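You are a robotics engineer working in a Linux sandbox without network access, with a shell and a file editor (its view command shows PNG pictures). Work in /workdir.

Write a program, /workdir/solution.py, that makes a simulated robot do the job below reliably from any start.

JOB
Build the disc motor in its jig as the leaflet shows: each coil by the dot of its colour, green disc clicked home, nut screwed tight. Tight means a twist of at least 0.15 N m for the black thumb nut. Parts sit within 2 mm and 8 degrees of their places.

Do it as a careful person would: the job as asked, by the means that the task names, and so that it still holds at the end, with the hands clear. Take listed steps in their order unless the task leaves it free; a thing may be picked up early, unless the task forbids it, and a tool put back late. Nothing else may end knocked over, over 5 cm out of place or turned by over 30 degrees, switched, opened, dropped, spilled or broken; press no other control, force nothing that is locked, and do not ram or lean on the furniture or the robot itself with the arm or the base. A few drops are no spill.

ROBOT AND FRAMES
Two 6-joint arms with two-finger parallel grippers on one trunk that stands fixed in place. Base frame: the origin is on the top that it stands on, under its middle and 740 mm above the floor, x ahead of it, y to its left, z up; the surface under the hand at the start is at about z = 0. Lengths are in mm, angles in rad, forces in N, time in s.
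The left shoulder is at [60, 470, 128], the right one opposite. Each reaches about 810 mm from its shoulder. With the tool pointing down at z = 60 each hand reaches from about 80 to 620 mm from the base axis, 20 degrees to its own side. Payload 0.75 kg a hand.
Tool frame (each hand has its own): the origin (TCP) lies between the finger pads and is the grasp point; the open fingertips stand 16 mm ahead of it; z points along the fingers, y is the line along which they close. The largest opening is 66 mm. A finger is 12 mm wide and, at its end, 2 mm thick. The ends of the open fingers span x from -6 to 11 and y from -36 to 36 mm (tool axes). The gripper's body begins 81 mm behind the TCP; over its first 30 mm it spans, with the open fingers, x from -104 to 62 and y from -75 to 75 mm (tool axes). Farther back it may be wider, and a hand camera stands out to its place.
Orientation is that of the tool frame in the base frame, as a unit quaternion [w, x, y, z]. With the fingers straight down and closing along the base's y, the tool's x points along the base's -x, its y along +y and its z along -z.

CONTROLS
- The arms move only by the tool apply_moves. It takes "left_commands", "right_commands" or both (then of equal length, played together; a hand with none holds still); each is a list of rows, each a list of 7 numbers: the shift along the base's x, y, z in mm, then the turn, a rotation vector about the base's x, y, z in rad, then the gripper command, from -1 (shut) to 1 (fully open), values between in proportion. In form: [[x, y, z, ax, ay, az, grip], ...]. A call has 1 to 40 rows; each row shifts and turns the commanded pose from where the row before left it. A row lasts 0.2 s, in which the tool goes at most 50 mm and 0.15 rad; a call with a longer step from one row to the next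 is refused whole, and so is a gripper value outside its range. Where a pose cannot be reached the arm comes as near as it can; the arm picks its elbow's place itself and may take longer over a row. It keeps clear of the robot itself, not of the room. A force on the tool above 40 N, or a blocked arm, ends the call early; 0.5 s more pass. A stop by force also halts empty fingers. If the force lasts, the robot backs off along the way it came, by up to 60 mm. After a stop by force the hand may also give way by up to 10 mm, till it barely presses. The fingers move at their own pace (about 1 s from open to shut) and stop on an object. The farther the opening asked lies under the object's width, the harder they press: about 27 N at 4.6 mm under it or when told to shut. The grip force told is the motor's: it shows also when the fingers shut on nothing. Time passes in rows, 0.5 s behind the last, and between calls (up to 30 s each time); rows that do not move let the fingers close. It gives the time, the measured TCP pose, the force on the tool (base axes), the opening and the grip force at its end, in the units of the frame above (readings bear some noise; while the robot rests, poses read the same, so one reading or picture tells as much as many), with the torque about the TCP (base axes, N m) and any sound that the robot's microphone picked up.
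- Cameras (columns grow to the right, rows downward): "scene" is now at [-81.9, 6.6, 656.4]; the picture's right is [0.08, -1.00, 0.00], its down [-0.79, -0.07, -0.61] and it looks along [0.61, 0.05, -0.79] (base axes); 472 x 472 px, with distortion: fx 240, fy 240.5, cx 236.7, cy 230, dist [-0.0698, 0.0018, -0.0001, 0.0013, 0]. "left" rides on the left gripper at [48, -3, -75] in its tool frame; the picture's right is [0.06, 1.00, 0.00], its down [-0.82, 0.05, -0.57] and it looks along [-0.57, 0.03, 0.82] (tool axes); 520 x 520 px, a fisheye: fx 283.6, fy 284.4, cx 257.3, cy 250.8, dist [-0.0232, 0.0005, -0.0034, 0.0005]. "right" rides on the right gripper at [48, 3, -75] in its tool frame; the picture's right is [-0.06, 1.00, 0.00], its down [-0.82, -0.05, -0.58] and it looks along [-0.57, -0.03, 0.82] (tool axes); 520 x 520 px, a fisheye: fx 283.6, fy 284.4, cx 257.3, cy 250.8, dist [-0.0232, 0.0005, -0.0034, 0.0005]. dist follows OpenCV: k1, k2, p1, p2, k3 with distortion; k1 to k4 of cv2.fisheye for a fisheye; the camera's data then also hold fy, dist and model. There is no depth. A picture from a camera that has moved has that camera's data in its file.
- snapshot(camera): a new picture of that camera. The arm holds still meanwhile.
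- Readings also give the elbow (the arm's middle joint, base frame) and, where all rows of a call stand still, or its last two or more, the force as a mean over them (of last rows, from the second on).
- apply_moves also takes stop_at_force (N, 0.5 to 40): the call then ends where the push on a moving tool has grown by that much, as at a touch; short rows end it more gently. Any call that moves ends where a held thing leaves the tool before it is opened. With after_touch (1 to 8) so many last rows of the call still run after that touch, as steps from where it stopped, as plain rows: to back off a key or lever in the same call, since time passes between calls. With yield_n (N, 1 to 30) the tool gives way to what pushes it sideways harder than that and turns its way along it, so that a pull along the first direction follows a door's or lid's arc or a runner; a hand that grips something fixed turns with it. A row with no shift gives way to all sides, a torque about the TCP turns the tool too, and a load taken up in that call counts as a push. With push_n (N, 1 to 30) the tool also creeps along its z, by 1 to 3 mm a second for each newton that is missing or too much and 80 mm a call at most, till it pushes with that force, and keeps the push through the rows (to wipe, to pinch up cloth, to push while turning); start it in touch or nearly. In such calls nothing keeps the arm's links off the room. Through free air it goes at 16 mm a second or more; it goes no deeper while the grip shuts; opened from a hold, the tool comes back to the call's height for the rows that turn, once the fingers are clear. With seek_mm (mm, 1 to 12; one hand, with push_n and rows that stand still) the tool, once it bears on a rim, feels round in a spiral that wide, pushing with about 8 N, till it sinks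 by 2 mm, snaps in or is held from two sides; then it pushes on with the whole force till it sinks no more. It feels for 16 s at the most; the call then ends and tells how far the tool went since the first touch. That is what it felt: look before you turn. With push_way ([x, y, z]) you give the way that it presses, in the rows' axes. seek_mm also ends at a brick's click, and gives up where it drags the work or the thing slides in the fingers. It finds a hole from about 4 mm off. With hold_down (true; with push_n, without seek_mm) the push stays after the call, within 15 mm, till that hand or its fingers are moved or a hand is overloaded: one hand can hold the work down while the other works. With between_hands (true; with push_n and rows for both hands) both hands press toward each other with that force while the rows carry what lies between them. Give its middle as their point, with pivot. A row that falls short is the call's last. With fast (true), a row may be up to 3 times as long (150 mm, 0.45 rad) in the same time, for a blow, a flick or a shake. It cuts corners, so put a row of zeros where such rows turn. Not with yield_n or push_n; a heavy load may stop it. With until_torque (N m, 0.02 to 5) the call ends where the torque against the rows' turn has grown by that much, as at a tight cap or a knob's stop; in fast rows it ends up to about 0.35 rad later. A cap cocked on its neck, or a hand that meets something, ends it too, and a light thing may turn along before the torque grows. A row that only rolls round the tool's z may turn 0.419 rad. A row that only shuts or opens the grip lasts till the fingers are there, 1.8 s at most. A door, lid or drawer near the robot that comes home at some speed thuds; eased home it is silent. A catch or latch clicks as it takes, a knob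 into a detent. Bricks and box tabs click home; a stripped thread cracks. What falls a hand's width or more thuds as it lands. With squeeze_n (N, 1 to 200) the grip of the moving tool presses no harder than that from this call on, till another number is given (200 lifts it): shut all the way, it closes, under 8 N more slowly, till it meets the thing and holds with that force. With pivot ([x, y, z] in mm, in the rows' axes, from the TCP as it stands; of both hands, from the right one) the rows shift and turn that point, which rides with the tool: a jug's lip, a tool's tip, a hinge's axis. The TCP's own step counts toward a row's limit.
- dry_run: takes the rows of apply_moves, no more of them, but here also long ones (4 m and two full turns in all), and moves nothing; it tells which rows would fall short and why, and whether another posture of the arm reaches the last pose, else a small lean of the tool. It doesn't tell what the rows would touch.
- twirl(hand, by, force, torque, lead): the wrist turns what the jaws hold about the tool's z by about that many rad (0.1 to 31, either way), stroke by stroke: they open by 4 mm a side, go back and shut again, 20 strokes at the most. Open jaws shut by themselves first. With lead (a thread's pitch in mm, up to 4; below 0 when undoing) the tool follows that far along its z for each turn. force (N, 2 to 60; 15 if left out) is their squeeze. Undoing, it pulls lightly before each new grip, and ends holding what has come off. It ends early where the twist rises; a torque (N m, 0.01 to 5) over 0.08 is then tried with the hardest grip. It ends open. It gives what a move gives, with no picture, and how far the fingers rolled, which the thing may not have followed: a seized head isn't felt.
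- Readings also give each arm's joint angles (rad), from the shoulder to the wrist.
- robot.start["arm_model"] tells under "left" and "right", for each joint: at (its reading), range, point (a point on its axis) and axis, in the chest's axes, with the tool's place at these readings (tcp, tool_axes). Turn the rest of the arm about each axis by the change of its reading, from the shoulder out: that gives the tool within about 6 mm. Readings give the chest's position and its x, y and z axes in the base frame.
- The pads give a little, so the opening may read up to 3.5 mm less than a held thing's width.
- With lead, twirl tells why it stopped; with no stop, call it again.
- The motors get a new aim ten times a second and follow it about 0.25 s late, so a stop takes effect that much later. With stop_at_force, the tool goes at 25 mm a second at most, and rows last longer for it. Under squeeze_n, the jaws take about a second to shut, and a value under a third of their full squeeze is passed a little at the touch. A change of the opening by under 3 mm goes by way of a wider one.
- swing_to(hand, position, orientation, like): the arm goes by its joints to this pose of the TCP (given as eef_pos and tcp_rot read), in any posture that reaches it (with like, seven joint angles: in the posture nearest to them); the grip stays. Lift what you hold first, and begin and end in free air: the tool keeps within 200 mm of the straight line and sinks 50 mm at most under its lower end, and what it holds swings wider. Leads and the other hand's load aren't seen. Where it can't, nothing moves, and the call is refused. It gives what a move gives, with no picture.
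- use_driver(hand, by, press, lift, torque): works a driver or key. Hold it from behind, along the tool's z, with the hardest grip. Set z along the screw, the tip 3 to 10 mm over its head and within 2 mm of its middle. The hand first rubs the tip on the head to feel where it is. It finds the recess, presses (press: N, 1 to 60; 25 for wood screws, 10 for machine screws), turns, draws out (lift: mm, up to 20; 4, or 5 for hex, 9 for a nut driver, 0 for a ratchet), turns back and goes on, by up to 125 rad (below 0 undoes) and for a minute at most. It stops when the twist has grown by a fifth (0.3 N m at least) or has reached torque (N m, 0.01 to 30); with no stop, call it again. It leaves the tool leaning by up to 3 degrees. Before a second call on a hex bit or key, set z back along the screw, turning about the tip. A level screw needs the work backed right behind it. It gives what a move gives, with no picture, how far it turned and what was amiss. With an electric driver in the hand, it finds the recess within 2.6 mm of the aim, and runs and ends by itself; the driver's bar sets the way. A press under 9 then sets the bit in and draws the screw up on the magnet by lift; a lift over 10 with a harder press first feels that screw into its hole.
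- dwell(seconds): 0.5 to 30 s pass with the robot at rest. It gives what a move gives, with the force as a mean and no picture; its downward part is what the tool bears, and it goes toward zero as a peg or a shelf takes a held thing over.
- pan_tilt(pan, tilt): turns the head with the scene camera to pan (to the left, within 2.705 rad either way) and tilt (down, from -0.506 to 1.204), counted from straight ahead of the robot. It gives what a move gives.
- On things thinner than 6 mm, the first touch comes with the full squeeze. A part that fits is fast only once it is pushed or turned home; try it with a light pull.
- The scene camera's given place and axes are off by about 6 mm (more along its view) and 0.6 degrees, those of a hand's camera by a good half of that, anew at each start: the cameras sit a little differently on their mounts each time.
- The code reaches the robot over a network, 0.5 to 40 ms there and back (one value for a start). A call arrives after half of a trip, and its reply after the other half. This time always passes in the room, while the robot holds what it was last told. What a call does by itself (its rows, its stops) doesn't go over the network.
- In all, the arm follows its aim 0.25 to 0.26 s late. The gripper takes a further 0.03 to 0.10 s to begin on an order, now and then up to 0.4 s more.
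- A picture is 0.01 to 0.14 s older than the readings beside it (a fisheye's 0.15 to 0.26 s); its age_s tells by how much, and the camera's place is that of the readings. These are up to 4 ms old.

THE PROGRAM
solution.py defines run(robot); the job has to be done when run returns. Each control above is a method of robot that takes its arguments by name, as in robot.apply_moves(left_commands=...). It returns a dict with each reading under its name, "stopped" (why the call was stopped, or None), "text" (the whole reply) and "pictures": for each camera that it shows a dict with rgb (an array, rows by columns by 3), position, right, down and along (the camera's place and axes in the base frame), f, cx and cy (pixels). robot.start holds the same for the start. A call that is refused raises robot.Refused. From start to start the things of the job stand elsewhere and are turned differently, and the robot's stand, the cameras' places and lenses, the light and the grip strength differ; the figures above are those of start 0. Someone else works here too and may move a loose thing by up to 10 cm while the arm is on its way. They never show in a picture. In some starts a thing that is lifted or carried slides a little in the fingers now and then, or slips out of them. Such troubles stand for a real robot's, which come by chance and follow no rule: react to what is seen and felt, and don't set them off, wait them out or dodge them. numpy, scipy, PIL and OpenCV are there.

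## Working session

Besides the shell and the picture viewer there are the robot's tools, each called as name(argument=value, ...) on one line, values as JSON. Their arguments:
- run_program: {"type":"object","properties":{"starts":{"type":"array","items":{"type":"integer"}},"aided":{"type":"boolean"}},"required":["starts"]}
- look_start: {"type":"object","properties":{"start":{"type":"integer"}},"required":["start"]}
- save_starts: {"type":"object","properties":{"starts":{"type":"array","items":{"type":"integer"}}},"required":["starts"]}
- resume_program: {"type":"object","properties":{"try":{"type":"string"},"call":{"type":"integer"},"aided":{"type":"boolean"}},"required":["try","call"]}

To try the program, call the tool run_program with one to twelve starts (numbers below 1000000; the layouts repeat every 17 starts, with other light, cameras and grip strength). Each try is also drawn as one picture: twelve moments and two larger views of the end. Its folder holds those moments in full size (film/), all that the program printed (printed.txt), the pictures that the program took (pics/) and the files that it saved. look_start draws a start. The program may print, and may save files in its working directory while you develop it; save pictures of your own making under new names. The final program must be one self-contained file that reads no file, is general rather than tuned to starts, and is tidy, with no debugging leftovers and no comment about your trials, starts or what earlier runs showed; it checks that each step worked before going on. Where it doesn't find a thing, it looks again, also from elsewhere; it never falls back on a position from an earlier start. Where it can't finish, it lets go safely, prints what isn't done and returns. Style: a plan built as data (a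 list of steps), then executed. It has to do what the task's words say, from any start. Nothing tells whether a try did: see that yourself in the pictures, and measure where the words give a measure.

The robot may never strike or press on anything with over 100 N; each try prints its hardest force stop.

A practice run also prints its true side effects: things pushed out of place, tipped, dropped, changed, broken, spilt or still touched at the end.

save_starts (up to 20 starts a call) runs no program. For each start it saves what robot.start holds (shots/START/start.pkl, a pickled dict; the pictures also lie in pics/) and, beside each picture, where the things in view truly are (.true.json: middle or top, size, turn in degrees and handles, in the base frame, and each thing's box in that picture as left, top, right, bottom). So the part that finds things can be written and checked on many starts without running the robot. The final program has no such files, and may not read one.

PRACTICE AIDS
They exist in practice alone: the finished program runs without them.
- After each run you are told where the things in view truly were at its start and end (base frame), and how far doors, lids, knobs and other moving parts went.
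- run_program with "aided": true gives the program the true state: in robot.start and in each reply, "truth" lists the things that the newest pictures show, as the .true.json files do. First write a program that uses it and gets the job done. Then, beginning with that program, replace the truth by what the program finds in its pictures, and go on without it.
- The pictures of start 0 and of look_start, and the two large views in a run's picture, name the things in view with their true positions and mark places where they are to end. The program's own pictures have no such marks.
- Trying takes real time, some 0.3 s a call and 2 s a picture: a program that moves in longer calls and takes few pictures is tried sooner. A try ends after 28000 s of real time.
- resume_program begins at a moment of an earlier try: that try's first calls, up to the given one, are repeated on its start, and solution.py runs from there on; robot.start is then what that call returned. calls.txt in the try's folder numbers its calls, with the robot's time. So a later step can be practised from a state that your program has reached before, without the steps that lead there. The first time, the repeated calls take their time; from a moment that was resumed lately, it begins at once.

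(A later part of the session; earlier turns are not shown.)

```bash
cd /workdir && ls && wc -l src/*.py dev/*.py && cat src/00_head.py src/10_view.py src/20_kit.py
```

```text
dev
pics
runs
shots
solution.py
src
src_v1
start0
   110 src/00_head.py
   255 src/10_view.py
   149 src/20_kit.py
   119 src/30_arm.py
    94 src/40_find.py
   182 src/50_motion.py
    88 src/60_room.py
   131 src/65_search.py
   170 src/70_plan.py
   163 src/80_bench.py
   252 src/90_fit.py
     6 dev/a1.py
    19 dev/a10.py
    40 dev/a2.py
    36 dev/a3.py
    38 dev/a4.py
    30 dev/a5.py
    22 dev/a6.py
    31 dev/a7.py
    26 dev/a8.py
    21 dev/a9.py
    11 dev/b1.py
    15 dev/b10.py
    25 dev/b11.py
     6 dev/b2.py
     6 dev/b3.py
     7 dev/b4.py
    39 dev/b5.py
    11 dev/b6.py
    11 dev/b7.py
     8 dev/b8.py
    12 dev/b9.py
    28 dev/base0.py
     6 dev/build.py
    15 dev/c1.py
    31 dev/cam.py
    10 dev/d1.py
    21 dev/d10.py
    12 dev/d11.py
    13 dev/d12.py
     7 dev/d13.py
    21 dev/d14.py
    12 dev/d2.py
    30 dev/d3.py
    20 dev/d4.py
    30 dev/d5.py
     9 dev/d6.py
     5 dev/d7.py
    10 dev/d8.py
     4 dev/d9.py
    40 dev/e1.py
    18 dev/e2.py
    15 dev/e3.py
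    28 dev/e4.py
    14 dev/e5.py
     4 dev/ed.py
    13 dev/h1.py
    10 dev/k1.py
    57 dev/kin.py
    11 dev/layouts.py
    34 dev/lib.py
    76 dev/log.py
    19 dev/mont.py
     7 dev/mv.py
     8 dev/odd.py
    15 dev/probe.py
    20 dev/resume.py
    16 dev/s1.py
    36 dev/shape.py
    19 dev/torque.py
    11 dev/v1.py
  2888 total
"""Builds the disc motor in its jig, in the order of the leaflet.

All work is done in the board's frame: the origin lies on the table under the shaft, x points to
the leaflet, y to the left and z up (mm, rad).  Each arm learns where its hand truly is by looking
at the stator.  Parts are found by fitting their outlines to pictures, where they lie and again in
the fingers.  A part that leans, lies on its side or on its back, or is out of reach of the arm
that can mount it, is first set down where that arm can take it properly.
"""
from contextlib import suppress
from dataclasses import dataclass
from functools import cached_property
from typing import Callable

import cv2
import numpy as np
from scipy import ndimage
from scipy.spatial.transform import Rotation

DEG = np.pi / 180
UP = np.array([0.0, 0.0, 1.0])


class Setback(Exception):
    """An attempt went wrong; the step may be tried afresh."""


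# ---------------------------------------------------------------- geometry

def rot_x(a):
    c, s = np.cos(a), np.sin(a)
    return np.array([[1, 0, 0], [0, c, -s], [0, s, c]])


def rot_y(a):
    c, s = np.cos(a), np.sin(a)
    return np.array([[c, 0, s], [0, 1, 0], [-s, 0, c]])


def rot_z(a):
    c, s = np.cos(a), np.sin(a)
    return np.array([[c, -s, 0], [s, c, 0], [0, 0, 1]])


def turn(vector):
    return cv2.Rodrigues(np.array(vector, float))[0]


def turn_vector(matrix):
    return Rotation.from_matrix(matrix).as_rotvec()


def norm(v):
    return np.linalg.norm(v, axis=-1)


def unit(v):
    v = np.asarray(v, float)
    return v / (norm(v)[..., None] + 1e-12)


def heading(v):
    return np.arctan2(v[1], v[0])


def wrap(angle, period=2 * np.pi):
    return (angle + period / 2) % period - period / 2


def evenly(count):
    return np.linspace(0, 2 * np.pi, count, endpoint=False)


class Pose:
    """A frame: its origin p and its axes, the columns of R."""

    def __init__(self, p=(0, 0, 0), R=np.eye(3)):
        self.p, self.R = np.array(p, float), R

    def __matmul__(self, other):
        return Pose(self.p + self.R @ other.p, self.R @ other.R)

    def inverse(self):
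        return Pose(-self.p @ self.R, self.R.T)

    def outer(self, points):
        return np.asarray(points, float) @ self.R.T + self.p

    def inner(self, points):
        return (np.asarray(points, float) - self.p) @ self.R

    def shifted(self, shift):
        return Pose(self.p + shift, self.R)

    def raised(self, height):
        return self.shifted(height * UP)

    def nudged(self, step):
        """Shifted by step[:3] and turned by step[3:] about its own origin, in outer axes."""
        return Pose(self.p + step[:3], turn(step[3:]) @ self.R)

    def minus(self, other):
        return np.r_[self.p - other.p, turn_vector(self.R @ other.R.T)]

    @property
    def axis(self):
        return self.R[:, 2]

    @property
    def tilt(self):
        return np.arccos(np.clip(self.R[2, 2], -1, 1))
# ---------------------------------------------------------------- pictures

def sample(image, pixels):
    """The image's values at sub-pixel places (an array of any shape that ends in 2)."""
    flat = np.asarray(pixels, np.float32).reshape(-1, 2)
    grid = np.zeros((len(flat) // 256 + 1, 256, 2), np.float32)
    grid.reshape(-1, 2)[:len(flat)] = flat
    values = cv2.remap(image, grid, None, cv2.INTER_LINEAR)
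    values = values.reshape(-1, *image.shape[2:])[:len(flat)]
    return values.reshape(np.shape(pixels)[:-1] + image.shape[2:])


def opponent(rgb, haze=15):
    """Log brightness, red against green, and yellow against blue; the haze calms dark pixels."""
    r, g, b = np.moveaxis(np.log(np.asarray(rgb, np.float32) + haze), -1, 0)
    return np.stack([(r + g + b) / 3, r - g, (r + g) / 2 - b], -1)


def ground_grid(xs, ys, z):
    x, y = np.meshgrid(xs, ys, indexing="ij")
    return np.stack([x, y, np.full(x.shape, float(z))], -1)


class View:
    """A picture with its lens and the camera's pose."""

    def __init__(self, picture):
        self.rgb = np.asarray(picture["rgb"], np.float32)
        u, _, v = np.linalg.svd(np.array([picture[k] for k in ("right", "down", "along")]).T)
        self.pose = Pose(picture["position"], u @ v)
        self.focal = np.array([picture["f"], picture.get("fy", picture["f"])])
        self.centre = np.array([picture["cx"], picture["cy"]])
        self.dist = np.array(picture.get("dist", np.zeros(5)), float)
        self.fisheye = picture.get("model") == "fisheye"
        self.open = np.zeros(self.rgb.shape[:2], np.float32)
        self.open[3:-3, 3:-3] = 1
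        if self.fisheye:
            rows, cols = np.indices(self.open.shape)
            self.open[np.hypot(cols - self.centre[0], rows - self.centre[1]) > 1.02 * self.focal[0]] = 0

    def lens(self, points):
        """Pixels of points given in the camera's axes."""
        x, y, z = np.moveaxis(points, -1, 0)
        k = self.dist
        if self.fisheye:
            r = np.hypot(x, y) + 1e-9
            t = np.arctan2(r, z)
            s = t * t
            scale = t * (1 + s * (k[0] + s * (k[1] + s * (k[2] + s * k[3])))) / r
            flat = x * scale, y * scale
        else:
            z = np.maximum(z, 0.5 * np.hypot(x, y))
            x, y = x / z, y / z
            s = x * x + y * y
            scale = 1 + s * (k[0] + s * (k[1] + s * k[4]))
            flat = (x * scale + 2 * k[2] * x * y + k[3] * (s + 2 * x * x),
                    y * scale + 2 * k[3] * x * y + k[2] * (s + 2 * y * y))
        return np.stack(flat, -1) * self.focal + self.centre

    def project(self, points):
        return self.lens(self.pose.inner(points))

    def shows(self, points):
        return sample(self.open, self.project(points)) > 0.99

    def colours(self, points):
        return sample(self.rgb, self.project(points))

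    def motion(self, points):
        """How the points' pixels move for a millimetre along each axis."""
        return (self.project(points + 0.01 * np.eye(3)[:, None]) - self.project(points)) / 0.01

    def across(self, points, tangents):
        """Pixels of edge points, and the unit normals of their edges in the picture."""
        pixels = self.project(points)
        along = unit(self.project(points + 0.05 * tangents) - pixels)
        return pixels, along[..., ::-1] * [1, -1]

    @cached_property
    def smooth(self):
        return cv2.GaussianBlur(self.rgb, (0, 0), 0.6)

    @cached_property
    def edge_field(self):
        """For each pixel the cosine and sine of twice its gradient's angle, scaled by the edge's clarity."""
        image = cv2.GaussianBlur(self.rgb, (0, 0), 1.0)
        x, y = (cv2.Sobel(image, -1, *order) / 8 for order in ((1, 0), (0, 1)))
        xx, yy, xy = (x * x).mean(-1), (y * y).mean(-1), (x * y).mean(-1)
        return np.dstack([xx - yy, 2 * xy]) / (xx + yy + (1.5 + 0.04 * image.mean(-1)) ** 2)[..., None]

    def nearest_edges(self, pixels, normals, reach):
        """How far along each normal the likeliest edge lies (pixels), and how clear it is (0 to 1)."""
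        steps = np.arange(-np.ceil(reach) - 1.5, np.ceil(reach) + 1.6, 0.5)
        profile = sample(self.smooth, pixels[:, None] + steps[:, None] * normals[:, None])
        change = profile[:, 3:] - profile[:, :-3]
        grey = change.mean(-1)
        strength = np.hypot(grey, 1.5 * norm(change - grey[..., None]))
        places = (steps[3:] + steps[:-3])[1:-1] / 2
        before, middle, after = strength[:, :-2], strength[:, 1:-1], strength[:, 2:]
        floor = 2 + 0.03 * profile.mean((1, 2))
        clear = middle ** 2 / (middle ** 2 + floor[:, None] ** 2)
        merit = (middle >= before) * (middle > after) * clear * middle ** 0.25 * np.exp(-0.5 * (places / reach) ** 2)
        best = np.arange(len(pixels)), merit.argmax(1)
        bend = np.minimum(before[best] + after[best] - 2 * middle[best], -1e-6)
        offset = places[best[1]] + np.clip(0.25 * (before[best] - after[best]) / bend, -0.25, 0.25)
        return offset, clear[best] * (merit[best] > 0)


# ---------------------------------------------------------------- outlines and their fitting

def circle(radius, z, count, centre=(0, 0)):
    """Edge samples, one to a row: the point, then the tangent."""
    a = (np.arange(count) + 0.5) * 2 * np.pi / count
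    c, s = np.cos(a), np.sin(a)
    return np.c_[centre[0] + radius * c, centre[1] + radius * s, np.full(count, z), -s, c, np.zeros(count)]


def line(start, end, count):
    start, end = np.array(start, float), np.array(end, float)
    share = (np.arange(count)[:, None] + 0.75) / (count + 0.5)
    return np.c_[start + share * (end - start), np.tile(unit(end - start), (count, 1))]


def rectangle(half_x, half_y, z, count):
    corners = [(half_x * i, half_y * j, z) for i, j in ((1, 1), (-1, 1), (-1, -1), (1, -1), (1, 1))]
    return np.vstack([line(a, b, count) for a, b in zip(corners, corners[1:])])


def rounded(half_x, half_y, radius, z):
    """A rectangle with round corners."""
    corners = circle(radius, z, 24)
    corners[:, :2] += np.sign(corners[:, :2]) * [half_x - radius, half_y - radius]
    sides = rectangle(half_x, half_y, z, 11)
    return np.vstack([corners, sides[(np.abs(sides[:, :2]) < [half_x - radius, half_y - radius]).any(1)]])


def covered_share(points, eye, cylinders, grow=-0.15):
    """What share of each point's way to the eye lies behind cylinders (radius, bottom, top) about the z axis."""
    way = eye - points
    a = (way[:, :2] ** 2).sum(1) + 1e-9
    b = (points[:, :2] * way[:, :2]).sum(1)
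    c = (points[:, :2] ** 2).sum(1)
    rise = np.where(np.abs(way[:, 2]) < 1e-6, 1e-6, way[:, 2])
    share = np.zeros(len(points))
    for radius, bottom, top in cylinders:
        root = np.sqrt(np.maximum(b * b - a * (c - (radius + grow) ** 2), 0))
        t0, t1 = (bottom - grow - points[:, 2]) / rise, (top + grow - points[:, 2]) / rise
        enter = np.maximum(np.maximum((-b - root) / a, np.minimum(t0, t1)), 0)
        leave = np.minimum(np.minimum((-b + root) / a, np.maximum(t0, t1)), 1)
        share = np.maximum(share, leave * (enter < leave))
    return share


@dataclass
class Outline:
    """Edges of a thing, and the coaxial cylinders that hide them and add flanks of their own."""
    edges: np.ndarray
    cylinders: tuple = ()

    def seen_from(self, eye):
        rows = [self.edges]
        distance = np.hypot(eye[0], eye[1])
        for radius, bottom, top in self.cylinders:
            count = int((top - bottom) * distance / norm(eye) / 1.8)
            if count and distance > 1.05 * radius:
                for side in (1, -1):
                    foot = rot_z(heading(eye) + side * np.arccos(radius / distance))[:, 0] * radius
                    rows.append(line(foot + bottom * UP, foot + top * UP, count))
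        rows = np.vstack(rows)
        return rows[covered_share(rows[:, :3], eye, self.cylinders) == 0]


def unhidden(view, points, blockers):
    """Which points the view shows past the fingers, the board's edge and the blockers, each (pose, cylinders)."""
    way = view.pose.p - points
    depth = BOARD_TOP - points[:, 2]
    sunk = (depth > 2) & (outside_box(points, BOARD_HALF) > -3)
    shown = view.shows(points) & ~(sunk & (outside_box(points + way * np.c_[depth / way[:, 2]], BOARD_HALF) < 1))
    for pose, cylinders in blockers:
        shown &= covered_share(pose.inner(points), pose.inner(view.pose.p), cylinders, 0.7) == 0
    return shown


def visible_edges(outline, pose, view, blockers=()):
    rows = outline.seen_from(pose.inner(view.pose.p))
    points, tangents = pose.outer(rows[:, :3]), rows[:, 3:] @ pose.R.T
    shown = unhidden(view, points, blockers)
    return points[shown], tangents[shown]


def best_shift(outline, pose, view, shifts, blockers=()):
    """The best of these shifts of a pose, by how well the outline then lies along edges: (score, pose)."""
    points, tangents = visible_edges(outline, pose, view, blockers)
    if len(points) < 12:
        return 0.0, pose
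    pixels, normals = view.across(points, tangents)
    x, y = normals.T
    field = sample(view.edge_field, pixels + np.tensordot(shifts, view.motion(points), 1))
    scores = np.tensordot(field, np.c_[x * x - y * y, 2 * x * y]) / len(points)
    return float(scores.max()), pose.shifted(shifts[scores.argmax()])


def edge_agreement(outline, pose, view, blockers):
    """How well the outline lies along edges, in the direction in which it does so least."""
    pixels, normals = view.across(*visible_edges(outline, pose, view, blockers))
    x, y = normals.T
    agreement = (sample(view.edge_field, pixels) * np.c_[x * x - y * y, 2 * x * y]).sum(1)
    weights = (normals @ circle(1, 0, 16)[:8, :2].T) ** 2
    return (agreement @ weights / (weights.sum(0) + 1)).min()


@dataclass
class Fit:
    pose: Pose
    support: float
    count: int
    information: np.ndarray

    @property
    def evidence(self):
        return self.count * (self.support - 0.35)


def stiffness(spread, axes=np.eye(3)):
    """The weight matrix of a pose known within `spread` (three shifts, three turns) along these axes."""
    both = np.kron(np.eye(2), axes)
    return both @ np.diag(np.array(spread, float) ** -2) @ both.T


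def fit_outline(outline, guess, views, prior, reaches=(4, 3, 2, 1.2, 1.2), blockers=(), start=None):
    """Moves the outline onto the pictures' edges; `prior` ties it to the guess."""
    pose = start or guess
    fit = Fit(pose, 0.0, 0, np.zeros((6, 6)))
    for reach in reaches:
        slopes, offsets, clarity = [], [], []
        for view in views:
            points, tangents = visible_edges(outline, pose, view, blockers)
            pixels, normals = view.across(points, tangents)
            offset, clear = view.nearest_edges(pixels, normals, reach)
            slope = (view.motion(points) * normals).sum(-1).T
            slopes.append(np.c_[slope, np.cross(points - pose.p, slope)])
            offsets.append(offset)
            clarity.append(clear)
        slopes, offsets, clarity = np.vstack(slopes), np.concatenate(offsets), np.concatenate(clarity)
        if len(offsets) < 12:
            return Fit(pose, 0.0, len(offsets), fit.information)
        step, drift = np.zeros(6), pose.minus(guess)
        for width in (reach, 0.6 * reach, 0.4 * reach, 0.3 * reach):
            weights = clarity / (1 + ((offsets - slopes @ step) / width) ** 2) ** 2 / (0.4 * reach) ** 2
            information = slopes.T @ (weights[:, None] * slopes)
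            step = np.linalg.solve(information + prior, slopes.T @ (weights * offsets) - prior @ drift)
        pose = pose.nudged(step)
        support = np.mean(clarity * np.exp(-0.5 * ((offsets - slopes @ step) / 0.7) ** 2))
        fit = Fit(pose, float(support), len(offsets), information)
    return fit
# ---------------------------------------------------------------- the kit

BOARD_HALF = np.array([140.0, 275.0])
BOARD_TOP = 15.0
LABEL = np.array([-127.0, 0.0, BOARD_TOP])
LABEL_HALF = np.array([7.0, 45.0])
JIG_HALF = 74.0
PLATE_TOP = 25.0
SHAFT_TOP = 101.0
POST_TOP = 43.0
POST_RING = 40.0
DOT_RING = 59.2
POSTS = [(colour, (60 * i - 90) * DEG) for i, colour in enumerate(2 * ("red", "yellow", "blue"))]
SHAFT = ((11.0, PLATE_TOP, 43.5), (7.9, 43.5, 52.5), (4.9, 52.5, 89.5), (2.8, 89.5, 100.0))


def on_ring(radius, angle, z):
    return np.array([radius * np.cos(angle), radius * np.sin(angle), z])


STATOR = Outline(np.vstack(
    [circle(5.2, PLATE_TOP + 0.2, 16, on_ring(DOT_RING, angle, 0)) for _, angle in POSTS]
    + [circle(2.6, PLATE_TOP + 0.2, 8, (x, y)) for x in (-57, 57) for y in (-57, 57)]
    + [circle(49.9, PLATE_TOP + 0.2, 60), circle(28.3, PLATE_TOP + 0.2, 30), rectangle(JIG_HALF, JIG_HALF, 23, 16)]),
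    SHAFT)


def outside_box(points, half):
    return (np.abs(points[..., :2]) - half).max(-1)


def floor_height(points):
    points = np.asarray(points)
    return np.select([outside_box(points, JIG_HALF) < 0, outside_box(points, BOARD_HALF) < 0], [PLATE_TOP, BOARD_TOP])


@dataclass
class Paint:
    """A colour as it differs from the board's, how widely it varies, and which points of a part bear it."""
    colour: tuple
    spread: tuple
    covers: Callable

    def match(self, colours):
        return np.clip(3.5 - 3 * norm((colours - np.float32(self.colour)) / np.float32(self.spread)), 0, 1)


@dataclass(eq=False)
class Kind:
    """A sort of part.  Its frame lies in the middle of its underside, with z along its axis."""
    name: str
    outline: Outline
    paint: Paint
    grip_width: float
    grip_levels: tuple
    keyed: bool = False
    reversible: bool = False

    @cached_property
    def radius(self):
        return max(radius for radius, _, _ in self.outline.cylinders)

    @property
    def small(self):
        return self.radius < 20

    @cached_property
    def middle(self):
        return (self.outline.cylinders[0][1] + self.outline.cylinders[-1][2]) / 2 * UP

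    @cached_property
    def skin(self):
        return np.vstack([circle(radius, z, 8 + int(radius / 3))[:, :3]
                          for radius, *levels in self.outline.cylinders for z in levels])


def rings(count, *circles):
    return np.vstack([circle(radius, z, count, *centre) for radius, z, *centre in circles])


def outside(radius):
    return lambda x, y, z: np.hypot(x, y) > radius


def turned_outline(cylinders, more):
    rims = [circle(radius, z, int(8 * radius ** 0.6)) for radius, *levels in cylinders for z in levels]
    return Outline(np.vstack([*rims, more]), cylinders)


def coil(name, colour, spread):
    edges = [rounded(13, 12, 9, 18.2), rounded(13, 12, 9, 0.5), circle(10.8, 4, 30), rectangle(11.9, 5.33, 19, 8),
             rectangle(4, 4, 19, 4), rectangle(4, 4, 0, 4), rings(10, (2.8, 19.1, (0, 8.6)), (2.8, 19.1, (0, -8.6)))]
    outline = Outline(np.vstack(edges), ((12, 0, 1.5), (10.8, 1.5, 17.3), (12, 17.3, 18.8)))
    paint = Paint(colour, spread, lambda x, y, z: (abs(z - 9.5) < 5.5) | (z > 18) & (np.hypot(x, abs(y) - 8.6) < 2.8))
    return Kind(name, outline, paint, 26, (0, 19), keyed=True)


COILS = {"red": coil("red coil", (-0.4, 1.1, 0.68), (2, 0.7, 0.6)),
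         "yellow": coil("yellow coil", (0, 0.24, 1.4), (2, 0.35, 0.75)),
         "blue": coil("blue coil", (-0.4, -0.35, -0.73), (2, 0.38, 0.48))}
DISC = Kind("green disc",
            turned_outline(((52.5, 0, 3.7), (15, 3.7, 12.8)),
                           rings(24, (8.5, 12.8), *((radius, 3.7) for radius in (29, 31, 37, 39, 45, 47)))),
            Paint((-0.2, -0.35, 0.35), (1.2, 0.55, 0.25), outside(15.5)), 30, (3.7, 13))
BEARING = Kind("bearing", turned_outline(((12.75, 0.2, 8.7),), rings(20, (5.25, 8.7), (5.25, 0.2))),
               Paint((0.2, 0.09, 0.14), (0.9, 0.07, 0.1), outside(5.3)), 26, (0, 9), reversible=True)
ROTOR = Kind("rotor", turned_outline(((52.6, 0, 8), (22, 8, 33.7)), circle(5.3, 33.7, 20)),
             Paint((-0.2, 0.16, 0.26), (0.9, 0.07, 0.09), outside(22.5)), 44, (16, 34))
COLLAR = Kind("collar", turned_outline(((10.9, 0.3, 8.7),), rings(20, (5.3, 8.7), (5.3, 0.3))),
              Paint((-0.1, 0.18, 0.8), (1.5, 0.32, 0.36), outside(4)), 22, (0, 9), reversible=True)
NUT = Kind("nut", turned_outline(((13, 0.5, 13.1),), circle(2.9, 0.5, 24)),
           Paint((-0.8, 0.085, 0.12), (0.7, 0.07, 0.09), lambda x, y, z: (z > 1) | (np.hypot(x, y) > 2.9)),
           28, (0, 13))
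KINDS = (DISC, ROTOR, COLLAR, *COILS.values(), BEARING, NUT)


# ---------------------------------------------------------------- the plan

@dataclass
class Step:
    """One part to mount.

    It goes over a post or the shaft, whose top is the mouth.  From the `guided` height above its
    seat downward it can no longer miss its way.
    """
    kind: Kind
    seat: Pose
    mouth: float
    guided: float
    fastening: str = "rest"

    @property
    def entry(self):
        return self.mouth - self.seat.p[2]

    def guides(self, pose):
        x, y, z = pose.p - self.seat.p
        return np.hypot(x, y) < 4 and z < self.guided + 1 and pose.tilt < 8 * DEG


PLAN = [
    *(Step(COILS[colour], Pose(on_ring(POST_RING, angle, PLATE_TOP), rot_z(angle)), POST_TOP, 14)
      for colour, angle in POSTS),
    Step(DISC, Pose(44.2 * UP), SHAFT_TOP, 4, "click"),
    Step(BEARING, Pose(57.2 * UP), SHAFT_TOP, 12),
    Step(ROTOR, Pose(48.2 * UP), SHAFT_TOP, 8),
    Step(COLLAR, Pose(82.2 * UP), SHAFT_TOP, 4),
    Step(NUT, Pose(91.2 * UP), SHAFT_TOP, 7.2, "screw"),
]
```

```bash
cd /workdir && cat src/30_arm.py src/40_find.py
```

```text
# ---------------------------------------------------------------- an arm's build

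UPPER_ARM = np.array([59.55, 0.0, 300.0])
FOREARM = 300.0
HAND = 199.75
JOINT_LOW = np.array([-2.9, -1.2, 0.62, -2.0, 0.3, -2.9])
JOINT_HIGH = np.array([2.9, 1.15, 2.75, 2.0, 2.1, 2.9])
DOWN = np.diag([-1.0, 1.0, -1.0])
FULL_OPENING = 66.0
TIP = 16.0
PAD_X = 2.7
FINGER_EDGES = (((-13.56, 2, -31.7), (-1.7, 0, 15.85), 24), ((-1.7, 0, 15.85), (7.25, 0, 15.8), 10),
                ((8.2, 2, 15.8), (16.8, 16.5, -23.7), 20))


def chain(q):
    """Joint axes, points on them, and the tool's pose, seen from the shoulder."""
    axes, points = [], []
    pose = Pose()
    links = ((2, 0 * UP), (1, UPPER_ARM), (1, FOREARM * UP), (2, 0 * UP), (1, 0 * UP), (2, HAND * UP))
    for angle, (axis, link) in zip(q, links):
        axes.append(pose.R[:, axis])
        points.append(pose.p)
        R = pose.R @ (rot_z if axis == 2 else rot_y)(angle)
        pose = Pose(pose.p + R @ link, R)
    return np.array(axes), np.array(points), pose


def forward(q):
    return chain(q)[2]


def jacobian(q, point=(0, 0, 0)):
    """How a point that rides on the tool shifts and turns with the joints."""
    axes, points, tool = chain(q)
    return np.c_[np.cross(axes, tool.outer(point) - points), axes].T


def inverse(tool):
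    """Joint angles for a tool pose; a pose out of reach leaves the elbow just beyond its range."""
    wrist = tool.p - HAND * tool.axis
    upper, crook = norm(UPPER_ARM), np.arctan2(UPPER_ARM[0], UPPER_ARM[2])
    bend = np.arccos(np.clip((wrist @ wrist - upper ** 2 - FOREARM ** 2) / (2 * upper * FOREARM), -1, 1))
    bend = max(bend, JOINT_LOW[2] - crook - 1e-6)
    lean = np.arctan2(norm(wrist[:2]), wrist[2]) - np.arctan2(FOREARM * np.sin(bend), upper + FOREARM * np.cos(bend))
    rest = (rot_z(heading(wrist)) @ rot_y(lean + bend)).T @ tool.R
    return np.array([heading(wrist), lean - crook, bend + crook, np.arctan2(rest[1, 2], rest[0, 2]),
                     np.arccos(np.clip(rest[2, 2], -1, 1)), np.arctan2(rest[2, 1], -rest[2, 0])])


def in_range(q):
    return bool(np.all((q > JOINT_LOW) & (q < JOINT_HIGH)))


def weight_torques(q):
    """What the arm's own weight asks of each joint, in N m."""
    axes, points, tool = chain(q)
    masses = ((1, 0.8, 0.7 * points[2]), (2, 0.75, 0.4 * points[2] + 0.6 * points[3]),
              (5, 0.8, tool.outer([-10, 0, -110])))
    return sum((np.arange(6) <= last) * (axes * np.cross(centre - points, -0.00981 * mass * UP)).sum(1)
               for last, mass, centre in masses)


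def finger_section(z):
    """A finger's span along the tool's x, and its thickness, at this place along the tool's z."""
    back = TIP - z
    return -1.9 - min(0.25 * back, 19), 7.3 + min(0.24 * back, 19), 2.2 + min(0.36 * back, 24)


def finger_points(opening, levels):
    """Points on both fingers' skin, as an array by finger."""
    one = np.array([(x, opening / 2 + y, z) for z in levels for low, high, thick in [finger_section(z)]
                    for x in (low, (low + high) / 2, high) for y in (0, thick)])
    return np.array([one, one * [1, -1, 1]])


def finger_outline(opening):
    shift = np.array([0, opening / 2, 0])
    return Outline(np.vstack([line((a + shift) * [1, side, 1], (b + shift) * [1, side, 1], count)
                              for side in (1, -1) for a, b, count in FINGER_EDGES]))


class Calibration:
    """Where the tool truly is for given joint readings, learnt from sightings of the stator.

    The unknowns: the shoulder's place, each joint's zero, its give under the arm's weight, and the
    tool's seat on the wrist.
    """
    SPREAD = np.array([12, 12, 1.5, 0.04, 0.004, 0.004, 0.04, 0.04, 0.04, 1e-4, 0.001, 0.002, 0.015, 0.015, 0.03,
                       0.8, 0.8, 0.8, 0.008, 0.008, 0.008])
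    SCATTER = np.diag([0.5, 0.5, 0.7, 0.002, 0.002, 0.002]) ** 2

    def __init__(self, shoulder):
        self.shoulder = shoulder
        self.values = np.zeros(len(self.SPREAD))
        self.sightings = []

    def tool(self, q, values=None):
        v = self.values if values is None else values
        return self.shoulder.shifted(v[:3]) @ forward(q + v[3:9] + v[9:15] * weight_torques(q)) @ Pose().nudged(v[15:])

    def joints(self, tool, exact=True):
        v = self.values
        q = inverse(self.shoulder.shifted(v[:3]).inverse() @ tool @ Pose().nudged(v[15:]).inverse()) - v[3:9]
        return q - v[9:15] * weight_torques(q) if exact else q

    def learn(self, q, tool, covariance):
        expected = self.tool(q)
        slopes = np.array([self.tool(q, self.values + 0.01 * step).minus(expected) / 0.01
                           for step in np.diag(self.SPREAD)]).T
        misfit = tool.minus(expected) + slopes @ (self.values / self.SPREAD)
        self.sightings.append((slopes, misfit, np.linalg.inv(covariance + self.SCATTER)))
        trust = np.ones(len(self.sightings))
        for _ in range(3):
            rows = [(s, m, t * w) for t, (s, m, w) in zip(trust, self.sightings)]
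            scaled = np.linalg.solve(np.eye(len(self.SPREAD)) + sum(s.T @ w @ s for s, _, w in rows),
                                     sum(s.T @ w @ m for s, m, w in rows))
            trust = [1 / (1 + (m - s @ scaled) @ w @ (m - s @ scaled) / 25) for s, m, w in self.sightings]
        self.values = scaled * self.SPREAD
# ---------------------------------------------------------------- finding the stator and the fingers

def stator_template(step, yaw):
    """The stator in its jig as seen from above."""
    span = np.arange(-84, 84.1, step)
    points = ground_grid(span, span, 0) @ rot_z(yaw)
    square, radius = np.abs(points).max(-1), norm(points)
    rgb = np.empty(points.shape)
    rgb[:] = (95, 100, 110)
    rgb[square < JIG_HALF] = (235, 235, 230)
    rgb[square < 67] = (175, 170, 165)
    rgb[(radius > 28) & (radius < 50)] = (105, 95, 85)
    paints = {"red": (215, 55, 55), "yellow": (240, 205, 60), "blue": (60, 100, 205)}
    for colour, angle in POSTS:
        rgb[norm(points - on_ring(DOT_RING, angle, 0)) < 5.2] = paints[colour]
    return rgb


def match_stator(view, centre, reach, step, yaws):
    """The stator's rough pose in the view's frame, and how well it matches (up to 1)."""
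    def features(rgb):
        return cv2.GaussianBlur(opponent(rgb) * np.float32([1, 1.5, 1.5]), (0, 0), 0.8)

    span = step * np.arange(-round(reach / step), round(reach / step) + 1)
    wide = np.arange(span[0] - 84, span[-1] + 84.1, step)
    points = ground_grid(centre[0] + wide, centre[1] + wide, PLATE_TOP)
    image = features(np.where(view.shows(points)[..., None], view.colours(points), 140))
    found = []
    for yaw in yaws:
        scores = cv2.matchTemplate(image, features(stator_template(step, yaw)), cv2.TM_CCOEFF_NORMED)
        i, j = np.unravel_index(scores.argmax(), scores.shape)
        found.append((Pose((centre[0] + span[i], centre[1] + span[j], 0), rot_z(yaw)), scores[i, j]))
    return max(found, key=lambda match: match[1])


def find_fingers(views, opening):
    """The fingers' true pose in the nominal tool frame, from views whose pose is the nominal mount."""
    outline = finger_outline(opening)
    shifts = np.stack(np.meshgrid(*3 * [np.arange(-9, 9.1, 0.9)]), -1).reshape(-1, 1, 3)
    pixels, normals = views[0].across(outline.edges[::2, :3] + shifts, outline.edges[::2, 3:])
    score = 0
    for view in views:
        image = opponent(view.smooth)
        contrast = norm(sample(image, pixels + 1.8 * normals) - sample(image, pixels - 1.8 * normals))
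        score += np.minimum(contrast, 0.4).mean(1)
    return fit_outline(outline, Pose(shifts[score.argmax(), 0]), views, stiffness(3 * [5] + 3 * [0.003]))


def mask_gripper(view, mount, opening):
    """Marks the part of a hand camera's picture that the gripper fills."""
    for finger in finger_points(opening, np.linspace(TIP, -74, 19)):
        pixels = view.lens(mount.inner(finger)).reshape(-1, 6, 2)
        for near, far in zip(pixels, pixels[1:]):
            hull = cv2.convexHull(np.round(np.vstack([near, far])).astype(np.int32))
            cv2.fillConvexPoly(view.open, hull, 0)
            cv2.polylines(view.open, [hull], True, 0, 4)
    view.open[int(view.centre[1] + 0.65 * view.focal[1]):] = 0


# ---------------------------------------------------------------- finding parts

def shift_grid(first, second, reach, step):
    span = np.arange(-reach, reach + step / 2, step)
    return (span[:, None, None] * first + span[:, None] * second).reshape(-1, 3)


def fit_part(kind, guess, view, prior, reaches, blockers):
    if not kind.keyed:
        prior[3:, 3:] += 1e6 * np.outer(guess.axis, guess.axis)
    return fit_outline(kind.outline, guess, [view], prior, reaches, blockers)


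def fit_lying(kind, guess, view, blockers):
    """Fits a part that rests about so; unless it lies flat, its lean is free."""
    flat = norm(guess.axis[:2]) < 3 * DEG and kind.small
    prior = stiffness([5, 5, 1, 0.01, 0.01, 0.12] if flat else [5, 5, 1.5, 0.06, 0.06, 0.12])
    return fit_part(kind, guess, view, prior, (3, 2, 2, 1.2, 1.2), blockers)


def fit_held(kind, tool, hold, view):
    """Fits a part between the fingers; it is taken to have swung only if that explains clearly more edges."""
    def fit(guess, spread):
        return fit_part(kind, guess, view, stiffness(spread, tool.R), (5, 4, 3, 2, 1.5, 1.5), blockers)

    def swung_by(angle):
        return centred.nudged(np.r_[0, 0, 0, angle * tool.R[:, 1]]) @ middle.inverse()

    middle = Pose(np.mean(kind.grip_levels) * UP)
    centred = tool @ Pose((hold @ middle).p * [1, 0, 1], hold.R)
    shifts, blockers = shift_grid(tool.R[:, 0], tool.axis, 7, 0.7), [(Pose(), SHAFT)]
    guesses = [best_shift(kind.outline, swung_by(angle * DEG), view, shifts, blockers) for angle in range(-30, 31, 6)]
    steady = fit(swung_by(0), [3, 1, 1.5, 0.005, 0.01, 0.04])
    swung = max((fit(guess, [3, 1, 2, 0.03, 0.1, 0.06]) for _, guess in guesses), key=lambda fit: fit.evidence)
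    return swung if swung.evidence > steady.evidence + 8 else steady
```

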